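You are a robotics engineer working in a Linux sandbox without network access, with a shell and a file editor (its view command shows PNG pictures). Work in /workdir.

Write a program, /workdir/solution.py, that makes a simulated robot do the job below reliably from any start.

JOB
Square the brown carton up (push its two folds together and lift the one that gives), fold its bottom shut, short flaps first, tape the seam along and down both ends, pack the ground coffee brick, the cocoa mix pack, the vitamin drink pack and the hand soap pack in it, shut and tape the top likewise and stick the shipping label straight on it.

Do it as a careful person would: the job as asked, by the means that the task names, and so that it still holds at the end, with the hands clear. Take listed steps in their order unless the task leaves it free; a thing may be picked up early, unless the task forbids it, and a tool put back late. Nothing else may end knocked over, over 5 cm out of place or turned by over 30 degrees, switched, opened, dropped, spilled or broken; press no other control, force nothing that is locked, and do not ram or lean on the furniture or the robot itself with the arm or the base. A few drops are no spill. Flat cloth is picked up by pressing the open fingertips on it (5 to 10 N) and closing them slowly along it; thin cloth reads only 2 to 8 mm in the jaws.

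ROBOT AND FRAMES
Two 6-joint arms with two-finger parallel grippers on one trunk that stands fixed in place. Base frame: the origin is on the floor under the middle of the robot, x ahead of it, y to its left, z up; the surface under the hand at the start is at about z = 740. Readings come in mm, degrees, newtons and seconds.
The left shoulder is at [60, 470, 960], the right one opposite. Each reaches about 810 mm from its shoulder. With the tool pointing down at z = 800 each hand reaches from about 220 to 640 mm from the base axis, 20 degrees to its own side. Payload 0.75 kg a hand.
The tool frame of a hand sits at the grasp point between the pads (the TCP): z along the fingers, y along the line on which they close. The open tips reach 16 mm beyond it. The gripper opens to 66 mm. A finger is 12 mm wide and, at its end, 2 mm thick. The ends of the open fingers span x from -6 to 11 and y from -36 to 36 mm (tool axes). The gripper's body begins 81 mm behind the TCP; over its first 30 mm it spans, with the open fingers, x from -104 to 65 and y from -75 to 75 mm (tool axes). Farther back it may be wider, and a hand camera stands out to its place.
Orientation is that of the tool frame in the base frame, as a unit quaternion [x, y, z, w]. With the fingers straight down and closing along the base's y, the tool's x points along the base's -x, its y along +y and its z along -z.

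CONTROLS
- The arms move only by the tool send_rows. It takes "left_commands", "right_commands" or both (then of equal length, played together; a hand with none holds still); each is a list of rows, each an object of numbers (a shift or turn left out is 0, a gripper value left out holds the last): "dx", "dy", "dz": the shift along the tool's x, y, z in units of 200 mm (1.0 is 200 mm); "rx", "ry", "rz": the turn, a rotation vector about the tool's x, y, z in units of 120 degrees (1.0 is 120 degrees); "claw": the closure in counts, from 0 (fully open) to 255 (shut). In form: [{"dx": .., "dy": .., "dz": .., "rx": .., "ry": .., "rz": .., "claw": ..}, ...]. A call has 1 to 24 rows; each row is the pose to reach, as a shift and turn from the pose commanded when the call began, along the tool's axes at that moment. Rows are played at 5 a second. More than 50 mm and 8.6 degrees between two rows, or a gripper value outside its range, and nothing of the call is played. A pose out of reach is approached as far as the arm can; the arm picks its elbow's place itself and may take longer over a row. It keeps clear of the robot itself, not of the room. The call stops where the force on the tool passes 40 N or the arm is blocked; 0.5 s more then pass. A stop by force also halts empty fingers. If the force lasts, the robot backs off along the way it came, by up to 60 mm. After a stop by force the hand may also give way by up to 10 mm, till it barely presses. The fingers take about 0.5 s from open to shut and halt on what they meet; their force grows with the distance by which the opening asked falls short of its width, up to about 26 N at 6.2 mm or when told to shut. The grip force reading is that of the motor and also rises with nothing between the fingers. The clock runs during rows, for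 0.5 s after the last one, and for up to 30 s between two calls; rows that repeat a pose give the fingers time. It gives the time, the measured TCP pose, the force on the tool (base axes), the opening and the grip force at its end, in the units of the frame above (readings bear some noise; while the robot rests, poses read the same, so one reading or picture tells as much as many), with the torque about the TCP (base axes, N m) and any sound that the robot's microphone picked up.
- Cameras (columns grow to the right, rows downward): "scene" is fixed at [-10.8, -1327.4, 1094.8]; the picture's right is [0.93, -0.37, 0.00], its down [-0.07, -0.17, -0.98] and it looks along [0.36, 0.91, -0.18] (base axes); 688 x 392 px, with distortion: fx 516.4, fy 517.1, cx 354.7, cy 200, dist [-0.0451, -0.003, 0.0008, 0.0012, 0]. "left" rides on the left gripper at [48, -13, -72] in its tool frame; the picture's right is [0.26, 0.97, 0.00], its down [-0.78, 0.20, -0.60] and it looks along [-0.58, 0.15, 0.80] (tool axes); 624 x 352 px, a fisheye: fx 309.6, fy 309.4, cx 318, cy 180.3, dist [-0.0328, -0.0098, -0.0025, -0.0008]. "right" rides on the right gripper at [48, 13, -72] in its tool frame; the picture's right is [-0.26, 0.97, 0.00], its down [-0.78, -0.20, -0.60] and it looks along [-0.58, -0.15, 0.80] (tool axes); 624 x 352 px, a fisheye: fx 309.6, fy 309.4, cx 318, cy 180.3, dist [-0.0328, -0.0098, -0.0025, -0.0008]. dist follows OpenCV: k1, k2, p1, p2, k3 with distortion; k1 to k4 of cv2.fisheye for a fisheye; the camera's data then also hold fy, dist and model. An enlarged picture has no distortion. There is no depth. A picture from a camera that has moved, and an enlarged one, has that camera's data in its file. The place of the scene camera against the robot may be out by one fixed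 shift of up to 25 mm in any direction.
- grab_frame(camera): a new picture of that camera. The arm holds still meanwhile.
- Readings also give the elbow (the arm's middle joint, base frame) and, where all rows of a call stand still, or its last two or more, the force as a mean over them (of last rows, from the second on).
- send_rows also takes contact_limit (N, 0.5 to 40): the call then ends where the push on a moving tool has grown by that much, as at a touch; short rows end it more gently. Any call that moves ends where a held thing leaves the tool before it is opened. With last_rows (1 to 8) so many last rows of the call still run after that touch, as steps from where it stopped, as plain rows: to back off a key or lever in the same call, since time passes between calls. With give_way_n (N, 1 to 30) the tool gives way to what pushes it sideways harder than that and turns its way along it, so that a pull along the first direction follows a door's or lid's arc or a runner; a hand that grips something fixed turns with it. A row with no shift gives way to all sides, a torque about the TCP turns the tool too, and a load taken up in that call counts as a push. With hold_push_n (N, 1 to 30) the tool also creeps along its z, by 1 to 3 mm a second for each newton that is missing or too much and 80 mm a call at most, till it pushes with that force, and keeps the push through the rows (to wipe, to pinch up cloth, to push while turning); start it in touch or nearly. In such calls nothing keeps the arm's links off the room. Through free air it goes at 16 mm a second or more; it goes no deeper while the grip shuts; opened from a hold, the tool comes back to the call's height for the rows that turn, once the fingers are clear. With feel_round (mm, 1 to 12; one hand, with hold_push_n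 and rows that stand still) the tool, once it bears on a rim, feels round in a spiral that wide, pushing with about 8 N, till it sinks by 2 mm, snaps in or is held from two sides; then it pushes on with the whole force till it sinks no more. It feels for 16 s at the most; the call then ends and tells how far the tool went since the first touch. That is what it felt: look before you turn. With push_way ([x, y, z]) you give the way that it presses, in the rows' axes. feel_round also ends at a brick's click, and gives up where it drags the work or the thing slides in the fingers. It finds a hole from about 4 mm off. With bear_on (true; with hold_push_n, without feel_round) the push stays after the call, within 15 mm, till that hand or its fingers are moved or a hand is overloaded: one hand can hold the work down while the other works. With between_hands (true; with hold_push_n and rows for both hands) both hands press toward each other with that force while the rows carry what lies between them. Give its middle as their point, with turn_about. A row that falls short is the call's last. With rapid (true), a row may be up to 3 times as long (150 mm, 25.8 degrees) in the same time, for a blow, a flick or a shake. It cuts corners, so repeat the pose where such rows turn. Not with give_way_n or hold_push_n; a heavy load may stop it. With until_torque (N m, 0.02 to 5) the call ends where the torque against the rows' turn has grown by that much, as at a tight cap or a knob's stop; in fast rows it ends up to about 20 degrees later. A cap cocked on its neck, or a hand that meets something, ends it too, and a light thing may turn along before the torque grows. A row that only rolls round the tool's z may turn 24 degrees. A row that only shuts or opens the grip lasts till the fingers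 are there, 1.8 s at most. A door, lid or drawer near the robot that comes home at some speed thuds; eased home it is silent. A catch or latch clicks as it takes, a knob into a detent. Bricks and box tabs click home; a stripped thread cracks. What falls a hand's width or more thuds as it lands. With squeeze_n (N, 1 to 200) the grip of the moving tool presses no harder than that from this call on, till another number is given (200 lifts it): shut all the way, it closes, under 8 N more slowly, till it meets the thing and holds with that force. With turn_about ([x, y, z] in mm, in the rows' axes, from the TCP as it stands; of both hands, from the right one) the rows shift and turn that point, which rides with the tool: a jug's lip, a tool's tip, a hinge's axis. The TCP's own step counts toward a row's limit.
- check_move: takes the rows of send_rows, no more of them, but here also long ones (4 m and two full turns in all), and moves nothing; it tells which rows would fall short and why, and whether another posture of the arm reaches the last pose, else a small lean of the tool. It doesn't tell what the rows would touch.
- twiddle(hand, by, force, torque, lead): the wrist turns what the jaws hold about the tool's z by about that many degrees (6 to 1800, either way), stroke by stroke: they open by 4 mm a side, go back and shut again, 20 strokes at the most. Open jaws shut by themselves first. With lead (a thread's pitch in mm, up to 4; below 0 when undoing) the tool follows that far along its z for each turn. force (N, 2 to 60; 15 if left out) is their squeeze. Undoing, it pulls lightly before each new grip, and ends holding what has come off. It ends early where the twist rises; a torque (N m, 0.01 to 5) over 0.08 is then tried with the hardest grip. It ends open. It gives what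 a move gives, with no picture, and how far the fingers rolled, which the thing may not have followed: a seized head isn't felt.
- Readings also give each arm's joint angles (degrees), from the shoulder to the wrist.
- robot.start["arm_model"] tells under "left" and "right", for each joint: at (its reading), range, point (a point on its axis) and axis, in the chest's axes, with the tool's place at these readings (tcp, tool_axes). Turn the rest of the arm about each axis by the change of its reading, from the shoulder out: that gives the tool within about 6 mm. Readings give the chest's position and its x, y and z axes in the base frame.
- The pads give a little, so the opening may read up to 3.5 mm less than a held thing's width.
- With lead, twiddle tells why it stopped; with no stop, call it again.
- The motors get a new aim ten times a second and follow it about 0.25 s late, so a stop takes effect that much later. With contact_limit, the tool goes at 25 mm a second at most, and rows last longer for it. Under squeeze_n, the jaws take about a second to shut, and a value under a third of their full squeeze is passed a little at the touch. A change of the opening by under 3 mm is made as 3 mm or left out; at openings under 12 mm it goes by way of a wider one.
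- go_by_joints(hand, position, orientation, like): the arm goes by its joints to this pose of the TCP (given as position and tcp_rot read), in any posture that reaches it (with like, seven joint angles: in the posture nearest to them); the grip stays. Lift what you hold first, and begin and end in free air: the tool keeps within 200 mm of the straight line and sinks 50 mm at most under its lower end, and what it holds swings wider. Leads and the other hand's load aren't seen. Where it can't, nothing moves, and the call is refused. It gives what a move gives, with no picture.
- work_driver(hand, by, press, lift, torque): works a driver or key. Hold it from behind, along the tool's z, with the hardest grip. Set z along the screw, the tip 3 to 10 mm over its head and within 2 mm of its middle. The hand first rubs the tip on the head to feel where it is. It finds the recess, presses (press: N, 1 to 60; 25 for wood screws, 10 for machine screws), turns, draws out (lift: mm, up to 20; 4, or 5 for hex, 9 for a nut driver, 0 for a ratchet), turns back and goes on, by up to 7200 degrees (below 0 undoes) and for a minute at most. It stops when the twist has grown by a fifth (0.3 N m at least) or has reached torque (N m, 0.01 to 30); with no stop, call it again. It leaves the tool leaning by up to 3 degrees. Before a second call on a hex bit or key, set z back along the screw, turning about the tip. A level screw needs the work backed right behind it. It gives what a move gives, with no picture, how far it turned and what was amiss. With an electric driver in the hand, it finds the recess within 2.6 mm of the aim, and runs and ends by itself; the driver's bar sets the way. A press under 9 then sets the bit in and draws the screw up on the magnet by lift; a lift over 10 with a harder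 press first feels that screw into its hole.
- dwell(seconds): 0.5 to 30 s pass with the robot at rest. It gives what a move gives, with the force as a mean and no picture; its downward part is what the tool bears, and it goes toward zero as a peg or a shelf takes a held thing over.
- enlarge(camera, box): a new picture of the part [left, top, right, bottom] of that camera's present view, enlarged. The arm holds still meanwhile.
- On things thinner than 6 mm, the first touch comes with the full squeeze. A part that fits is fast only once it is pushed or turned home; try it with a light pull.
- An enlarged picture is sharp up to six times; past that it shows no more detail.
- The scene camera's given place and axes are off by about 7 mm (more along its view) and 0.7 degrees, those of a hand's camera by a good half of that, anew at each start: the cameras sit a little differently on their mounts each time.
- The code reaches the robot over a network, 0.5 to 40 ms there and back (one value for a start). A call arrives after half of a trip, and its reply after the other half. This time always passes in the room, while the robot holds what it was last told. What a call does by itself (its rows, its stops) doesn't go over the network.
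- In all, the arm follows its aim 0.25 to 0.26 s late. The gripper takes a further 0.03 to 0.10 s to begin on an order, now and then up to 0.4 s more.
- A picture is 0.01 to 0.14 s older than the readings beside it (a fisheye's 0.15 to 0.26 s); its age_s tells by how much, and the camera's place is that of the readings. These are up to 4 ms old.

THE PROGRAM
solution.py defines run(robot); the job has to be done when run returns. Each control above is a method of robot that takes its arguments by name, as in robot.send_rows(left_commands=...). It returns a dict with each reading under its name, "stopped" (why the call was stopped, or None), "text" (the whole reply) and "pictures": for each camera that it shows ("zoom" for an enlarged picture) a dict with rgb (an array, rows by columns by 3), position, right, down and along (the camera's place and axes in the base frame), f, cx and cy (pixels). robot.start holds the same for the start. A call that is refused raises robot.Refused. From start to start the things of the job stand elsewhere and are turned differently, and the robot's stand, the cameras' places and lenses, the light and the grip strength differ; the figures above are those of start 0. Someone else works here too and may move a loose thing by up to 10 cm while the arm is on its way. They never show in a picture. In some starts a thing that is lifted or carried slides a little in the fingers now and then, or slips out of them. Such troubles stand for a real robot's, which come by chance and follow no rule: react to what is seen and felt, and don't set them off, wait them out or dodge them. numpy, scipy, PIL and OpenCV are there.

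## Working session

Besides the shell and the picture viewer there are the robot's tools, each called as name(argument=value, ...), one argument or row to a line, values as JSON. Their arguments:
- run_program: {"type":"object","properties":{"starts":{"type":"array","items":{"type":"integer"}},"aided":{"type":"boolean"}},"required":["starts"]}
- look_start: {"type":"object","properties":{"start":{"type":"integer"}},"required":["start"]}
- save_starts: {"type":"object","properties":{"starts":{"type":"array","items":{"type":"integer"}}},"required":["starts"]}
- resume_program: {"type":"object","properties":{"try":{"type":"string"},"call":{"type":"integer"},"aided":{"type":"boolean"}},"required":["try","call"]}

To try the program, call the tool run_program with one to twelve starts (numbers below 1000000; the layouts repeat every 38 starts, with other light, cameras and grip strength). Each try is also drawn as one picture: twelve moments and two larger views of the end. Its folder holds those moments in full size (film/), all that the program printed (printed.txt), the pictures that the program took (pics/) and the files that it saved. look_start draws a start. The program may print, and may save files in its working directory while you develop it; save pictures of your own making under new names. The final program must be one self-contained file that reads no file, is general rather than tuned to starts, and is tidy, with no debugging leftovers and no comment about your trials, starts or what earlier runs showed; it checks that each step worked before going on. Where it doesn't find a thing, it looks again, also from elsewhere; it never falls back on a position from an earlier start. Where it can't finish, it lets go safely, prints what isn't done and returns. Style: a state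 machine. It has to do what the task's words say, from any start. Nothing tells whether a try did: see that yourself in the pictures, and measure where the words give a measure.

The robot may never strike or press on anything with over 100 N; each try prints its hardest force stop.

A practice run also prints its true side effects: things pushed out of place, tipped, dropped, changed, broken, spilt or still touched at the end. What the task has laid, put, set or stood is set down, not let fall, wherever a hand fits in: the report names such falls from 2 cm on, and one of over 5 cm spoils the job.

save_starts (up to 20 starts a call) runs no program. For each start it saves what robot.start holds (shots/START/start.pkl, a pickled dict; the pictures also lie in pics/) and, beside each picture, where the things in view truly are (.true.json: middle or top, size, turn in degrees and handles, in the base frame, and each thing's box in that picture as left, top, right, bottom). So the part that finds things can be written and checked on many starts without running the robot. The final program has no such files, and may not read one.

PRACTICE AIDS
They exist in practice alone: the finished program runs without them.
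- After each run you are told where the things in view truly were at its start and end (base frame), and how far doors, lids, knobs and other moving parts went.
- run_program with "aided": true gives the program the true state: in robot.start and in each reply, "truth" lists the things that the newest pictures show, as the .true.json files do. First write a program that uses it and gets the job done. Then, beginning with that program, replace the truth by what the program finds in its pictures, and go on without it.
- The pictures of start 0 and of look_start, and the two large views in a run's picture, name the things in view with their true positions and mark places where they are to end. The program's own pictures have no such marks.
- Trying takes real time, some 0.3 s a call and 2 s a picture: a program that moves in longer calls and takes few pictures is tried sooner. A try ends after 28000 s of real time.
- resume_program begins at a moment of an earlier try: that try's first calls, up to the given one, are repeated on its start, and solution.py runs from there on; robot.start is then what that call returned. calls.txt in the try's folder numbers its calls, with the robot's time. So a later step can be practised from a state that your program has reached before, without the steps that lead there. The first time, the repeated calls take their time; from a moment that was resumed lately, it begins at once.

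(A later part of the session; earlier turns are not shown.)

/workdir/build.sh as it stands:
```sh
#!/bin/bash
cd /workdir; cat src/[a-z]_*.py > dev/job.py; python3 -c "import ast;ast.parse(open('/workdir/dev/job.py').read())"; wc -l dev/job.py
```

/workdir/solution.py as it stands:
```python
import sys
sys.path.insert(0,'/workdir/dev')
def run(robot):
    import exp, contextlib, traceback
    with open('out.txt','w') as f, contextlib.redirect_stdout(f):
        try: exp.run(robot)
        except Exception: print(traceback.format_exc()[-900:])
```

```bash
cd /workdir && ls && wc -l src/*.py && cat final.sh devmode.sh && cat dev/cfg.py
```

```text
an
build.sh
dev
devmode.sh
dry.py
final.sh
old
pics
runs
sh.sh
sheet.py
shots
showtrue.py
solution.py
src
start0
vs.sh
   284 src/a_geometry.py
   271 src/b_things.py
   334 src/c_rig.py
   442 src/d_sight.py
   214 src/e_ways.py
   217 src/f_job.py
   244 src/g_plan.py
   522 src/h_skills.py
   357 src/i_job.py
  2885 total
#!/bin/bash
# builds the self-contained solution.py
cd /workdir; ./build.sh; grep -v '#DEV' dev/job.py > solution.py; python3 -c "import ast;ast.parse(open('/workdir/solution.py').read())"; wc -l solution.py
#!/bin/bash
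cd /workdir; ./build.sh; cp dev/stub.py solution.py
STOP=(); TRACE=('TAPE_SEAM',); HELP=False; START=3; PICS=None; FINE=0
```

```bash
cd /workdir && cat src/a_geometry.py src/b_things.py
```

```text
"""Squares a flat carton, tapes its bottom, packs it, tapes its top and labels it.

The job is a state machine (class Job, at the end). Before it come the geometry, the model of the
things, the arms' motion and the measurements that are made in the hand cameras' pictures.
Lengths are in mm, angles in degrees and forces in N; a pose is a 4 x 4 matrix in the base frame.
"""
import contextlib
import copy
import itertools
import math
from collections import Counter, namedtuple
from enum import Enum, auto

import cv2
import numpy as np
from scipy.spatial.transform import Rotation

X, Y, Z = np.eye(3)
LEFT, RIGHT = "left", "right"
SIDES = (LEFT, RIGHT)
SIGN = {LEFT: 1, RIGHT: -1}
TABLE = 740.0


class Trouble(Exception):
    """A step did not go as planned."""


# ---------------------------------------------------------------------------------------------
# Geometry
# ---------------------------------------------------------------------------------------------

def vec(*values):
    return np.array(values, float)


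def norm(v):
    return float(np.linalg.norm(v))


def unit(v):
    return np.asarray(v, float) / norm(v)


def sincos(angle):
    return math.sin(math.radians(angle)), math.cos(math.radians(angle))


def wrap(angle, period=360):
    return (angle + period / 2) % period - period / 2


def rot(axis, angle):
    x, y, z = unit(axis)
    s, c = sincos(angle)
    k = 1 - c
    return np.array([[c + x * x * k, x * y * k - z * s, x * z * k + y * s],
                     [x * y * k + z * s, c + y * y * k, y * z * k - x * s],
                     [x * z * k - y * s, y * z * k + x * s, c + z * z * k]])


def turn_vector(R):
    return np.degrees(Rotation.from_matrix(R).as_rotvec())


def turn_matrix(v):
    return rot(v, norm(v)) if norm(v) > 1e-9 else np.eye(3)


def pose(place=(0, 0, 0), R=None):
    M = np.eye(4)
    M[:3, 3] = place
    if R is not None:
        M[:3, :3] = R
    return M


def flat_pose(x, y, yaw, z=TABLE):
    return pose((x, y, z), rot(Z, yaw))


def yaw_of(M):
    return math.degrees(math.atan2(M[1, 0], M[0, 0]))


def inv(M):
    return pose(-M[:3, :3].T @ M[:3, 3], M[:3, :3].T)


def at(M, points):
    return np.asarray(points, float) @ M[:3, :3].T + M[:3, 3]


def shift(M, by):
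    return pose(M[:3, 3] + by, M[:3, :3])


def backed(M, distance):
    """The tool pose M drawn back along the fingers."""
    return shift(M, -distance * M[:3, 2])


def about(M, point, axis, angle):
    R = rot(axis, angle)
    return pose(point + R @ (M[:3, 3] - point), R @ M[:3, :3])


def aim(z, x):
    """The orientation with this z axis whose x axis is nearest to x."""
    z = unit(z)
    x = unit(x - z * (x @ z))
    return np.column_stack([x, np.cross(z, x), z])


def leant(toward, angle, x):
    """Fingers down, with the hand's body leant toward a level direction."""
    s, c = sincos(angle)
    return aim(-s * unit(toward) - c * Z, x)


def placed(point, R, tool_point):
    """The tool pose with orientation R that puts a point of the tool at the given place."""
    return pose(point - R @ tool_point, R)


def gap_between(A, B):
    cosine = (np.trace(A[:3, :3].T @ B[:3, :3]) - 1) / 2
    return norm(A[:3, 3] - B[:3, 3]), math.degrees(math.acos(min(1.0, max(-1.0, cosine))))


def between(A, B, shares):
    turn = turn_vector(A[:3, :3].T @ B[:3, :3])
    return [pose(A[:3, 3] + (B[:3, 3] - A[:3, 3]) * t, A[:3, :3] @ turn_matrix(turn * t)) for t in shares]


def dense(way, step=25, turn=10):
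    """Poses in small steps along a way of straight lines."""
    poses = way[:1]
    for A, B in zip(way, way[1:]):
        count = max(1, math.ceil(max(np.divide(gap_between(A, B), (step, turn)))))
        poses += between(A, B, np.arange(1, count + 1) / count)
    return poses


def box(M, x, y, z):
    """A box that spans the given ranges in frame M, as (pose of its middle, half sizes)."""
    ranges = np.array([x, y, z], float)
    return M @ pose(ranges.mean(1)), np.abs(ranges[:, 1] - ranges[:, 0]) / 2


def grown(boxes, by):
    return [(M, half + by) for M, half in boxes]


def rod(a, b, radius):
    """A square bar from a to b."""
    R = aim(b - a, X if abs(unit(b - a)[0]) < 0.8 else Y)
    return box(pose(a, R), (-radius, radius), (-radius, radius), (0, norm(b - a)))


def skin(boxes, step=20):
    """Points all over the surface of the boxes."""
    points = []
    for M, half in boxes:
        axes = [np.linspace(-1, 1, max(2, int(math.ceil(2 * h / step)) + 1)) for h in half]
        grid = np.stack(np.meshgrid(*axes), -1).reshape(-1, 3)
        points.append(at(M, grid[np.abs(grid).max(1) > 0.999] * half))
    return np.concatenate(points)


def distances(points, M, half):
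    """From each point to a box, below zero inside of it."""
    d = np.abs((points - M[:3, 3]) @ M[:3, :3]) - half
    return np.sqrt((np.maximum(d, 0) ** 2).sum(-1)) + np.minimum(d.max(-1), 0)


def clearance(points, boxes, enough=100.0):
    """The least distance from the points to the boxes, up to enough."""
    middle = points.mean(0)
    radius = np.linalg.norm(points - middle, axis=1).max()
    for M, half in boxes:
        if distances(middle, M, half) - radius < enough:
            enough = min(enough, distances(points, M, half).min())
    return enough


def hidden(eye, points, boxes, slack=1.0):
    """Which points have a box between them and the eye."""
    way = points - eye
    end = 1 - slack / np.linalg.norm(way, axis=1)
    blocked = np.zeros(len(points), bool)
    for M, half in boxes:
        start = (eye - M[:3, 3]) @ M[:3, :3]
        along = way @ M[:3, :3]
        along = np.where(np.abs(along) < 1e-9, 1e-9, along)
        a, b = (-half - start) / along, (half - start) / along
        enter, leave = np.minimum(a, b).max(1), np.maximum(a, b).min(1)
        blocked |= (enter < leave) & (leave > 0) & (enter < end)
    return blocked


# ---------------------------------------------------------------------------------------------
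# Kinematics
# ---------------------------------------------------------------------------------------------

SHOULDER = {LEFT: vec(60, 470, 960), RIGHT: vec(60, -470, 960)}
UPPER_ARM, FOREARM, WRIST_TO_TCP = vec(60, 0, 300), 300.0, 200.0
JOINT_RANGE = np.array([[-175, 175], [-104, 70], [2, 178], [-175, 175], [-105, 126], [-175, 175]], float)
TOOL_AXES = np.array([[0, 0, 1], [0, 1, 0], [-1, 0, 0]], float)
TIP = vec(2.5, 0, 16)
OPEN, SHUT, FULL_SQUEEZE = 66.0, 0.0, 200


def links(side, q):
    """The tool's pose, and a point on each joint's axis with that axis."""
    s = -SIGN[side]
    R0 = rot(Z, s * q[0])
    elbow = SHOULDER[side] + R0 @ rot(Y, q[1]) @ UPPER_ARM
    R2 = R0 @ rot(Y, q[1] + q[2] - 90)
    wrist = elbow + FOREARM * R2[:, 0]
    R3 = R2 @ rot(X, s * q[3])
    R5 = R3 @ rot(Y, q[4]) @ rot(X, s * q[5])
    points = np.array([SHOULDER[side], SHOULDER[side], elbow, wrist, wrist, wrist])
    axes = np.array([s * Z, R0[:, 1], R0[:, 1], s * R2[:, 0], R3[:, 1], s * R5[:, 0]])
    return pose(wrist + WRIST_TO_TCP * R5[:, 0], R5 @ TOOL_AXES), points, axes


def forward(side, q):
    return links(side, q)[0]


def jacobian(side, q):
    """The tool's shift (mm) and turn (rad) for one rad at each joint."""
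    tool, points, axes = links(side, q)
    return np.vstack([np.cross(axes, tool[:3, 3] - points).T, axes.T])


def inverse(side, M):
    """The two sets of joint angles for a tool pose; none if it is out of reach."""
    s = -SIGN[side]
    w = M[:3, 3] - WRIST_TO_TCP * M[:3, 2] - SHOULDER[side]
    upper, d = norm(UPPER_ARM), norm(w)
    if not 30 < d < upper + FOREARM - 0.1:
        return []
    bend = math.degrees(math.atan2(UPPER_ARM[0], UPPER_ARM[2]))
    q0 = math.degrees(math.atan2(w[1], w[0]))
    q1 = 90 - bend - math.degrees(math.asin(w[2] / d) + math.acos((upper**2 + d**2 - FOREARM**2) / (2 * upper * d)))
    q2 = 180 + bend - math.degrees(math.acos((upper**2 + FOREARM**2 - d**2) / (2 * upper * FOREARM)))
    R = (rot(Z, q0) @ rot(Y, q1 + q2 - 90)).T @ M[:3, :3] @ TOOL_AXES.T
    q3 = math.degrees(math.atan2(R[1, 0], -R[2, 0]))
    q4 = math.degrees(math.acos(min(1.0, max(-1.0, R[0, 0]))))
    q5 = math.degrees(math.atan2(R[0, 1], R[0, 2]))
    return [vec(s * q0, q1, q2, s * q3, q4, s * q5), vec(s * q0, q1, q2, s * wrap(q3 + 180), -q4, s * wrap(q5 + 180))]


def joint_margin(q):
    """By about how many degrees the joints stay within their ranges, and the wrist in front of the shoulder."""
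    ahead = (rot(Y, q[1]) @ UPPER_ARM)[0] + FOREARM * sincos(q[1] + q[2])[0]
    return min(np.minimum(q - JOINT_RANGE[:, 0], JOINT_RANGE[:, 1] - q).min(), (ahead - 60) / 4)


def reach(side, M):
    """How far the wrist is from the shoulder."""
    return norm(M[:3, 3] - WRIST_TO_TCP * M[:3, 2] - SHOULDER[side])


def nominal_mount(side):
    s = SIGN[side]
    return pose((48, -13 * s, -72), aim(vec(-0.58, 0.15 * s, 0.8), vec(0.26 * s, 0.97, 0)))


def finger_boxes(M, opening, spare=0.0):
    sections = (((16, 0), (-6, 11), 7), ((0, -20), (-12, 15), 15), ((-20, -40), (-17, 20), 28),
                ((-40, -81), (-22, 24), 35))
    return [box(M, (x[0] - spare, x[1] + spare), (s * (opening / 2 - spare), s * (opening / 2 + thick + spare)),
                (z[0] + spare, z[1])) for s in (-1, 1) for z, x, thick in sections]


def hand_boxes(M, opening):
    return finger_boxes(M, opening) + [
        box(M, (-30, 30), (-75, 75), (-81, -108)),      # rail
        box(M, (-104, -30), (-23, 23), (-81, -138)),    # housing
        box(M, (30, 65), (-26, 26), (-62, -111)),       # camera
        box(M, (-38, 38), (-38, 38), (-108, -225))]     # wrist


# ---------------------------------------------------------------------------------------------
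# The things
# ---------------------------------------------------------------------------------------------

# A part is a box. Its kind tells which outline a picture shows of it: "solid" (its silhouette),
# "sheet" (its broad face), "disc" (the circle on its top) or None; its tint names its colour.
Part = namedtuple("Part", "place half kind tint")


def part(M, x, y, z, kind=None, tint=None):
    return Part(*box(M, x, y, z), kind, tint)


def span(size):
    return -size / 2, size / 2


class Thing:
    """Something whose place is measured. Its first three values are x, y and yaw."""

    name = tint = top = None
    period, overturned = 360, False
    weight, centre = 0.0, vec(0, 0, 0)
    grasp = (-1, 8)     # between what the jaws read while they hold it
    pivot = 0           # by how much its weight may turn it in the jaws
    hover = 55          # how high it is lifted off the table

    def __init__(self, *values):
        self.values = vec(*values)
        self.sure = False   # whether it lies where its values say

    def frame(self, values=None):
        return flat_pose(*(self.values if values is None else values)[:3])

    def parts(self, values):
        raise NotImplementedError

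    def boxes(self, values=None):
        return [(p.place, p.half) for p in self.parts(self.values if values is None else values)]

    def landmarks(self):
        return skin([(p.place, p.half) for p in self.parts(self.values) if p.kind], 500)

    def middle(self):
        corners = skin(self.boxes(), 500)
        return (corners.min(0) + corners.max(0)) / 2

    def doubt(self):
        """How far each value may be from where it is expected."""
        return vec(40, 40, 20)

    def reversed(self):
        return self.changed(np.r_[self.values[:2], wrap(self.values[2] + 180)])

    def changed(self, values):
        twin = copy.copy(self)
        twin.values = np.array(values, float)
        return twin


class Pack(Thing):
    period, hand, squeeze = 180, LEFT, 12

    def __init__(self, name, tint, size, quarter):
        super().__init__(0, 0, 0)
        self.name, self.tint, self.size, self.quarter = name, tint, size, quarter
        self.grasp, self.opening = (size[1] - 6, size[1] + 3), min(OPEN, size[1] + 14)
        self.floor, self.moves = TABLE, 0

    def packed(self):
        return self.floor > TABLE

    @property
    def top(self):
        return self.floor + self.size[2]

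    def frame(self, values=None):
        return flat_pose(*(self.values if values is None else values), self.floor)

    def parts(self, values):
        return [part(self.frame(values), span(self.size[0]), span(self.size[1]), (0, self.size[2]), "solid", self.tint)]


class Label(Thing):
    """The shipping label. Its frame is in its middle, with x away from the end by which it is taken."""

    name, tint = "shipping label", "white"
    LENGTH, WIDTH = 114, 76

    def __init__(self, M, droop=(0, 0)):
        super().__init__(*M[:2, 3], yaw_of(M))
        self.top, self.droop = M[2, 3], droop

    def frame(self, values=None):
        return flat_pose(*(self.values if values is None else values), self.top)

    def parts(self, values):
        """Its three thirds; from the jaws, the second and the last hang down."""
        M, third, parts = self.frame(values) @ pose(-self.LENGTH / 2 * X), self.LENGTH / 3, []
        for bend in (*self.droop, 0):
            parts.append(part(M, (0, third), span(self.WIDTH), span(0.5), "sheet", self.tint))
            M = M @ pose(third * X, rot(Y, bend))
        return parts


class Feeder(Thing):
    """The label feeder. Its frame is under the label's middle, with x from the free end into the feeder."""

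    name, tint, top, period = "label feeder", "white", TABLE + 75.5, 180

    def __init__(self):
        super().__init__(0, 0, 0)
        self.has_label = True

    def label_place(self):
        return self.frame() @ pose(75.2 * Z)

    def parts(self, values):
        M = self.frame(values)
        label = part(M, span(Label.LENGTH), span(Label.WIDTH), (75, 75.5), "sheet", self.tint)
        return [part(M, (-33, 85), span(120), (0, 74))] + [label] * self.has_label


class Gun(Thing):
    """The tape gun. Its frame is in the roller's middle, with x from the handle toward the roller.

    It lies on its side plate. Overturned, it has the plate on top, which hides most of the roll's red hub.
    """

    name, tint, top = "tape gun", "red", TABLE + 52
    hand, squeeze, grasp, opening = RIGHT, FULL_SQUEEZE, (16, 27), 48
    weight, centre, pivot, hover = 4.1, vec(-125, 48, 0), -22, 190

    def __init__(self):
        super().__init__(0, 0, 0)
        self.marks = None   # how its handle showed when the jaws had shut on it

    def frame(self, values=None):
        M = flat_pose(*(self.values if values is None else values), TABLE + 29)
        return M @ pose(7 * Z, rot(Y, -3.7) @ rot(X, 180)) if self.overturned else M

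    def parts(self, values):
        M = self.frame(values)
        roll = M @ pose((-104, 60, 0))
        return [part(roll, span(76), span(76), (-24, -22) if self.overturned else (22, 24), "disc", self.tint),
                part(M, (-293, -165), (22.5, 44.5), span(16), "solid", self.tint),
                part(roll, span(100), span(100), span(44)),
                part(M, (-50, 11), (-11, 30), span(56)),
                part(M, (-187, -60), (17, 78), (-30, -22))]


class Carton(Thing):
    """The carton. Its values: x, y, yaw, the angle between its walls, and the inward angles of the four upper flaps.

    Lying, its frame is under the front wall's middle, with x toward the fold that gives and y toward the top
    flaps. Standing, it is under the carton's middle, with x along the seam, away from the robot.
    """

    name, tint, top, period, grasp = "carton", "card", TABLE + 10, 180, (0.8, 8)
    LENGTH, WIDTH, HEIGHT, FLAP, BOARD, FLOOR = 220, 150, 101, 76, 3.6, 7.6
    WALL, FAR, NEAR, LEFT_FLAP, RIGHT_FLAP = 3, 4, 5, 6, 7
    LONG_FLAP = {LEFT: LEFT_FLAP, RIGHT: RIGHT_FLAP}

    def __init__(self):
        super().__init__(0, 0, 0, 2, 0, 0, 0, 0)
        self.stance = "flat"    # then "tube" (lying), "upturned" (standing on its top flaps) and "upright"

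    def lies(self):
        return self.stance in ("flat", "tube")

    def shut(self):
        return min(self.values[self.LEFT_FLAP:]) >= 90

    def rim(self):
        """The height of the upper long flaps' hinges over the table."""
        return self.HEIGHT + (2.5 if self.stance == "upright" else self.FLAP)

    def mouth(self, values=None):
        """The frame in the middle between the upper long flaps' hinges, or, lying, between the bottom flaps'."""
        values = self.values if values is None else values
        if not self.lies():
            return self.frame(values) @ pose(self.rim() * Z)
        s, c = sincos(values[self.WALL])
        middle = (c * self.WIDTH / 2, -self.HEIGHT / 2, self.BOARD + s * self.WIDTH / 2)
        return self.frame(values) @ pose(middle, rot(X, 90))

    def doubt(self):
        if self.lies():
            return vec(40, 40, 20, 0 if self.stance == "flat" else 20, 0, 0, 0, 0)
        return np.r_[40, 40, 20, 6, [0] * 4 if self.shut() else [20] * 4]

    def hinges(self, values=None):
        """For each upper flap, its hinge's frame (x along it, y inward, z up) and its wall's length."""
        values = self.values if values is None else values
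        s, c = sincos(values[self.WALL])
        along, across, mouth = X * self.LENGTH / 2, vec(c, s, 0) * self.WIDTH / 2, self.mouth(values)
        sides = {self.FAR: (along - 4 * Z, across), self.NEAR: (-along - 4 * Z, -across),
                 self.LEFT_FLAP: (across, -along), self.RIGHT_FLAP: (-across, along)}
        return {flap: (mouth @ pose(middle, aim(Z, half)) @ pose(-self.BOARD / 2 * Y), 2 * norm(half))
                for flap, (middle, half) in sides.items()}

    def flap(self, flap, angle=None):
        """An upper flap's frame, at its present or at another angle: x along its hinge, z toward its edge."""
        return self.hinges()[flap][0] @ pose(R=rot(X, -(self.values[flap] if angle is None else angle)))

    def label_place(self):
        """The label's frame where it is to stick: in the middle of the left top flap."""
        return self.mouth() @ pose((0, 39, 2.3))

    def moved(self, spot, stance=None, wall=None, flaps=None):
        """The carton as it would be at another spot (x, y, yaw) or in another shape."""
        twin = self.changed(np.r_[spot, self.values[self.WALL] if wall is None else wall,
                                  self.values[self.FAR:] if flaps is None else flaps])
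        twin.stance = stance or self.stance
        return twin

    def centred(self, middle, yaw):
        """The flat carton with the middle of its outline at this place."""
        return self.moved((*(middle[:2] - rot(Z, yaw)[:2, 0] * self.WIDTH / 2), yaw))

    def reversed(self):
        """The flat carton that has the same outline, but lies the other way round."""
        return self.centred(self.middle(), wrap(self.values[2] + 180))

    def parts(self, values):
        parts, board = [], span(self.BOARD)
        for flap, (hinge, length) in self.hinges(values).items():
            height = self.HEIGHT - (0 if length > self.WIDTH + 1 else 8)
            upper = hinge @ pose(R=rot(X, -values[flap]))
            lower = hinge @ pose(-height * Z, rot(X, 90 if self.stance == "upright" else 0))
            parts += [part(hinge, span(length), board, (-height, 0), "sheet", self.tint),
                      part(upper, span(length - 6), board, (0, self.FLAP), "sheet", self.tint),
                      part(lower, span(length - 6), board, (-self.FLAP, 0), "sheet", self.tint)]
        return parts


class Held(Thing):
    """A thing in a hand. Its values are the shift and turn, in the tool's frame, by which it has slid."""

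    def __init__(self, thing, arm, taken):
        super().__init__(*np.zeros(6))
        self.thing, self.arm, self.taken, self.name, self.tint = thing, arm, taken, thing.name, thing.tint

    def in_tool(self, values=None):
        values = self.values if values is None else values
        return pose(values[:3], turn_matrix(values[3:])) @ self.taken

    def frame(self, values=None):
        return self.arm.tool() @ self.in_tool(values)

    def hand_for(self, M):
        """The tool pose that brings the thing's frame to M."""
        return M @ inv(self.in_tool())

    def parts(self, values):
        M = self.frame(values) @ inv(self.thing.frame())
        return [p._replace(place=M @ p.place) for p in self.thing.parts(self.thing.values)]

    def swept_boxes(self):
        """Its boxes as it is held, and as it may come to hang."""
        return self.boxes() + self.boxes(np.r_[self.values[:4], self.thing.pivot, self.values[5]])

    def doubt(self):
        return vec(8, 2, 8, 3, 10, 3)

    def release(self):
        """The thing stays where it is now."""
        self.thing.values[:3] = *self.frame()[:2, 3], yaw_of(self.frame())
        self.arm.held = None
```

```bash
cd /workdir && cat src/c_rig.py
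```

```text
# ---------------------------------------------------------------------------------------------
# The arms
# ---------------------------------------------------------------------------------------------

STIFFNESS = vec(2.8, 4.5, 4.3, 0.9, 1.45, 0.25)     # N m for a degree
FRICTION = vec(0.17, 0.38, 0.29, 0.12, 0.22, 0.17)  # degrees by which a joint trails its command
LOADED_FRICTION = vec(0, 1.68, 0.69, 0, 0, 0)       # and how much more for each metre of the wrist's lever
SAG = np.array([[0, 1.21, 0, 0, 0, 0],              # degrees for each metre of the lever of elbow, wrist and TCP
                [0, 1.43, 1.23, 0, 0, 0],
                [0, 1.08, 0, 2.6, 1.35, 0]])
ROW_LENGTH, ROW_TURN, ROW_JOINT_TURN, ROWS_PER_CALL = 49.0, 8.5, 10.0, 24
SWEEP = vec(8, 8, 6, 3, 4, 2)                       # about how many mm the hand moves for a degree
ROOM = 24.0                                         # kept between a travelling hand and all else
TRUNK = [box(np.eye(4), (-400, -70), span(1600), (TABLE, 1500))] + \
        [box(pose(shoulder), span(150), span(150), (-150, 70)) for shoulder in SHOULDER.values()]


class Stopped(Trouble):
    """The robot ended a move early."""


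def tool_pose(side, q, errors):
    """The true tool pose; errors: six joint offsets, the shoulder's shift, the camera's shift and turn."""
    return shift(forward(side, q + errors[:6]), errors[6:9])


def camera_pose(side, q, errors):
    return tool_pose(side, q, errors) @ nominal_mount(side) @ pose(errors[9:12], turn_matrix(errors[12:15]))


class Arm:
    """What is known of one arm: its readings, its errors and what it was last told."""

    def __init__(self, side, reply):
        self.side = side
        self.errors = np.zeros(15)
        self.trim = np.zeros(6)     # added to the joint goals so that the arm comes to rest on them
        self.drift = np.zeros(6)    # the way each joint last turned, -1 to 1
        self.forces = []            # (force, point of the tool) that the arm is to exert
        self.held = None            # what it carries
        self.opening = OPEN
        self.card = (0.22, 0.32)    # the carton's colour in this hand's camera
        self.read(reply)
        self.rest_here()

    def read(self, reply):
        side = self.side
        self.reported = pose(reply[side + "_position"], Rotation.from_quat(reply[side + "_tcp_rot"]).as_matrix())
        q = np.delete(np.array(reply[side + "_joint angles"], float), 2)
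        J = np.radians(jacobian(side, q)[:3])
        miss = self.reported[:3, 3] - forward(side, q)[:3, 3]
        self.q = q + np.clip(J.T @ np.linalg.solve(J @ J.T + np.eye(3), miss), -0.1, 0.1)
        self.force = np.array(reply.get(side + "_mean force", reply[side + "_wrist_force"]), float)
        self.width = reply[side + "_grip_width"]

    def rest_here(self):
        """Takes the present pose for the commanded one, as the robot does after a stop."""
        self.commanded = self.reported
        self.goal_q = self.q.copy()
        self.aimed_q = self.goal_q + self.trim

    def tool(self, q=None):
        return tool_pose(self.side, self.q if q is None else q, self.errors)

    def goal(self):
        return self.tool(self.goal_q)

    def lag(self):
        return self.tool()[:3, 3] - self.goal()[:3, 3]

    def astray(self):
        return np.abs(self.q - self.goal_q).max() > 45 or np.greater(gap_between(self.tool(), self.goal()), (90, 25)).any()

    def exert(self, force=None, point=(0, 0, 0)):
        self.forces = [] if force is None else [(force, point)]

    def grasps(self, thing):
        return thing.grasp[0] < self.width < thing.grasp[1]

    def postures(self, M):
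        return [q - self.errors[:6] for q in inverse(self.side, shift(M, -self.errors[6:9]))]

    def follow(self, poses, q):
        """The joint angles for a row of poses, each as near as can be to those before."""
        track = []
        for M in poses:
            options = [q + wrap(option - q) for option in self.postures(M)]
            if not options:
                raise Trouble(f"the {self.side} arm cannot reach {M[:3, 3].round()}")
            q = min(options, key=lambda option: np.abs(option - q).sum())
            if joint_margin(q) < 2:
                raise Trouble(f"the {self.side} arm meets a joint's limit at {M[:3, 3].round()}")
            track.append(q)
        return track

    def command(self, q):
        """The pose to command so that the soft joints come to q and exert the wanted forces."""
        aimed = q + self.trim
        self.drift = np.clip(self.drift + (aimed - self.aimed_q) / 0.12, -1, 1)
        self.goal_q, self.aimed_q = q, aimed
        M, joints, axes = links(self.side, q + self.errors[:6])

        def torques(force, place):
            return (np.cross(place - joints, force) * axes).sum(1) / 1000

        levers = np.array([torques(Z, place) for place in (joints[2], joints[3], M[:3, 3])])
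        loads = [(held.thing.weight * Z, at(held.in_tool(), held.thing.centre)) for held in [self.held] if held]
        bends = (SAG * levers).sum(0) + sum(torques(force, at(M, point)) / STIFFNESS for force, point in self.forces + loads)
        return forward(self.side, aimed + bends + self.drift * (FRICTION + LOADED_FRICTION * np.abs(levers[1])))

    def posture_for(self, way):
        """The best joint angles to begin a way with, and how awkward the way is; None if it cannot be gone."""
        poses, options = dense(way), []
        for q in self.postures(way[0]):
            try:
                track = np.array([q] + self.follow(poses, q))
            except Trouble:
                continue
            strains = (15 - min(joint_margin(q) for q in track), np.abs(np.diff(track, axis=0)).max() - 20,
                       max(reach(self.side, M) for M in poses) - 550, 16 - np.abs(track[:, 4]).min())
            options.append((np.abs(q - self.goal_q).sum() / 4 + np.maximum(strains, 0) @ (10, 3, 2, 6), q))
        return min(options, key=lambda option: option[0], default=None)

    def body(self, opening=None):
        """The boxes of the hand and of what it carries, in the tool's frame."""
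        carried = [(inv(self.tool()) @ place, half) for place, half in self.held.swept_boxes()] if self.held else []
        return hand_boxes(np.eye(4), self.opening if opening is None else opening) + carried

    def forearm(self, q):
        return links(self.side, q + self.errors[:6])[1][2:4] + self.errors[6:9]

    def own_boxes(self):
        return hand_boxes(self.tool(), self.opening) + [rod(*self.forearm(self.q), 38)]

    def boxes(self):
        return self.own_boxes() + (self.held.boxes() if self.held else [])

    def route(self, goal, obstacles, opening=None):
        """Postures that lead to the goal with room to spare; only near its ends may a route pass closer."""
        start, points = self.goal_q, skin(self.body(opening) + self.body(), 25)

        def room(q):
            forearm = np.linspace(*self.forearm(q), 8)
            return min(clearance(at(self.tool(q), points), obstacles + TRUNK, 40), clearance(forearm, obstacles, 80) - 40)

        def raised(q, height):
            options = self.postures(shift(self.tool(q), height * Z))
            return min(options, key=lambda option: np.abs(option - q).sum(), default=q - height / 8 * np.eye(6)[1])

        def shortfall(corners, bearable):
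            track = np.concatenate([np.linspace(a, b, 2 + int(np.abs(b - a) @ SWEEP / 30))
                                    for a, b in zip(corners, corners[1:])])
            worst = 0
            for q in track[rng.permutation(len(track))]:
                wanted = min([ROOM] + [gap - 3 + np.abs(q - end) @ SWEEP / 8 for end, gap in ends])
                worst = max(worst, wanted - room(q) if joint_margin(q) > 2 else 1e3)
                if worst >= bearable:
                    break
            return worst

        rng, ends = np.random.default_rng(1), [(q, room(q)) for q in (start, goal)]
        routes = [[]] + [[raised(start, a), raised(goal, b)] for a in (0, 60, 140, 240) for b in (0, 60, 140, 240)]
        for _ in range(60):
            via = start + (goal - start) * rng.random(6) + rng.normal((0, -20, -5, 0, 0, 0), (18, 15, 20, 25, 25, 25))
            routes.append([raised(start, rng.uniform(0, 150)), via, raised(goal, rng.uniform(0, 150))])
        routes.sort(key=lambda vias: (np.abs(np.diff([start] + vias + [goal], axis=0)) @ SWEEP).sum())
        best, least = None, ROOM / 2
        for vias in routes:
            missing = shortfall([start] + vias + [goal], least)
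            if missing < least:
                best, least = vias + [goal], missing
            if least == 0:
                break
        if best is None:
            raise Trouble(f"the {self.side} arm has no free way to {self.tool(goal)[:3, 3].round()}")
        return best


def other(side):
    return RIGHT if side == LEFT else LEFT


def listed(poses):
    return poses if isinstance(poses, list) else [poses]


class Rig:
    """Moves the two arms in true base coordinates."""

    def __init__(self, robot):
        self.robot = robot
        self.arms = {side: Arm(side, robot.start) for side in SIDES}
        self.heard = ""

    def __getitem__(self, side):
        return self.arms[side]

    def call(self, name, **arguments):
        try:
            reply = getattr(self.robot, name)(**arguments)
        except self.robot.Refused as refusal:
            raise Trouble(f"{name} was refused: {refusal}") from refusal
        if "left_position" in reply:
            for arm in self.arms.values():
                arm.read(reply)
        self.heard += " ".join(line for line in reply["text"].split("\n") if line.startswith("heard"))
        return reply

    def wake(self, side):
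        """A short move by joints, after which the commanded pose is known."""
        arm = self[side]
        M = shift(arm.reported, 10 * Z)
        arm.trim[:] = 0
        arm.rest_here()
        self.call("go_by_joints", hand=side, position=M[:3, 3].tolist(), like=np.insert(arm.q, 2, 0).tolist(),
                  orientation=Rotation.from_matrix(M[:3, :3]).as_quat().tolist())
        arm.rest_here()
        arm.commanded = M

    def play(self, tracks, openings=None, **options):
        """Plays joint goals, one a row. An opening is one value or a list with one for each row."""
        count = max(len(track) for track in tracks.values())
        steps = {side: [] for side in tracks}
        last = {side: self[side].commanded for side in tracks}
        row, short = 0, False
        while row < count or short:
            short = False
            for side, track in tracks.items():
                M = self[side].command(track[min(row, len(track) - 1)])
                length, turn = gap_between(last[side], M)
                excess = max(length / ROW_LENGTH, turn / ROW_TURN)
                if excess > 1:
                    M, short = between(last[side], M, [1 / excess])[0], True
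                wanted = listed((openings or {}).get(side, [None]))
                steps[side].append((M, wanted[min(row, len(wanted) - 1)]))
                last[side] = M
            row += 1
        for first in range(0, row, ROWS_PER_CALL):
            self.send({side: steps[side][first:first + ROWS_PER_CALL] for side in tracks}, options)
        for side in tracks:
            if self[side].astray():
                self.wake(side)
                raise Stopped(f"the {side} arm is not where it was sent")

    def send(self, steps, options):
        commands = {}
        for side, poses in steps.items():
            arm, rows = self[side], []
            for M, opening in poses:
                D = inv(arm.commanded) @ M
                row = dict(zip(("dx", "dy", "dz", "rx", "ry", "rz"),
                               np.r_[D[:3, 3] / 200, turn_vector(D[:3, :3]) / 120].tolist()))
                if opening is not None:
                    arm.opening = float(np.clip(opening, SHUT, OPEN))
                    row["claw"] = 255 * (1 - arm.opening / OPEN)
                rows.append(row)
            commands[side + "_commands"] = rows
        reply = self.call("send_rows", **commands, **options)
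        for side, poses in steps.items():
            self[side].commanded = poses[-1][0]
            if reply["stopped"]:
                self[side].rest_here()
        if reply["stopped"]:
            raise Stopped(reply["stopped"])

    def move(self, ways, step=30, turn=6.5, openings=None, **options):
        """Straight lines through the poses of each side, by step mm and turn degrees a row at most."""
        ways = {side: listed(way) for side, way in ways.items()}
        tracks = {side: [self[side].goal_q] for side in ways}
        for leg in range(max(len(way) for way in ways.values())):
            ends = {side: (self[side].tool(tracks[side][-1]), way[min(leg, len(way) - 1)]) for side, way in ways.items()}
            gaps = np.array([gap_between(*pair) for pair in ends.values()])
            count = max(1, math.ceil((gaps / (step, turn)).max() - 1e-3))
            for _ in range(3):
                shares = np.arange(1, count + 1) / count
                legs = {side: self[side].follow(between(*ends[side], shares), tracks[side][-1]) for side in ways}
                fastest = max(np.abs(np.diff([tracks[side][-1]] + legs[side], axis=0)).max() for side in ways)
                if fastest < 1.5 * ROW_JOINT_TURN:
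                    break
                count *= 2
            for side in ways:
                tracks[side] += legs[side]
        self.play({side: track[1:] for side, track in tracks.items()}, openings, **options)

    def swing(self, routes, step=36, openings=None):
        """Straight lines in joint space through the postures of each side."""
        fine, rows = {}, {}
        for side, route in routes.items():
            corners = [self[side].goal_q] + list(route)
            fine[side] = np.concatenate([np.linspace(a, b, 25) for a, b in zip(corners, corners[1:])])
            tools = [self[side].tool(q) for q in fine[side]]
            costs = np.array([gap_between(A, B) for A, B in zip(tools, tools[1:])]) / (step, step / 5)
            joints = np.abs(np.diff(fine[side], axis=0)).max(1) / ROW_JOINT_TURN
            rows[side] = np.r_[0, np.cumsum(np.maximum(costs.max(1), joints) + 1e-9)]
        count = max(1, math.ceil(max(r[-1] for r in rows.values())))
        shares = np.arange(1, count + 1) / count
        self.play({side: list(np.column_stack([np.interp(shares * rows[side][-1], rows[side], joint)
                                               for joint in fine[side].T])) for side in routes}, openings)

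    def travel(self, side, q, obstacles, opening=None, step=36):
        route = self[side].route(q, obstacles + self[other(side)].boxes(), opening)
        self.swing({side: route}, step, None if opening is None else {side: opening})

    def stay(self, sides, rows=1, openings=None, **options):
        self.play({side: [self[side].goal_q] * rows for side in sides}, openings, **options)

    def grip(self, side, opening, rows=2, **options):
        self.stay([side], rows, {side: opening}, **options)

    def settle(self, *sides, within=1.8, along=None):
        """Trims the commands till the tools rest on their goals, or do so along one axis. For free hands."""
        weights = vec(1, 1, 1, 150, 150, 150)
        for _ in range(3 if along is None else 7):
            off = []
            for side in sides:
                arm = self[side]
                now, goal = arm.tool(), arm.goal()
                length, turn = gap_between(now, goal)
                miss = np.r_[-arm.lag(), np.radians(turn_vector(goal[:3, :3] @ now[:3, :3].T))]
                if along is not None:
                    length, turn, miss = abs(miss[:3] @ along), 0, np.r_[along * (miss[:3] @ along), 0, 0, 0]
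                if length > within or turn > within / 1.5:
                    J = jacobian(side, arm.goal_q) * weights[:, None]
                    change = np.degrees(np.linalg.solve(J.T @ J + 30**2 * np.eye(6), J.T @ (miss * weights)))
                    arm.trim = np.clip(arm.trim + 0.8 * change, -4, 4)
                    off.append(side)
            if not off:
                return
            self.stay(off)

    def picture(self, side):
        return self.call("grab_frame", camera=side)["pictures"][side]
```

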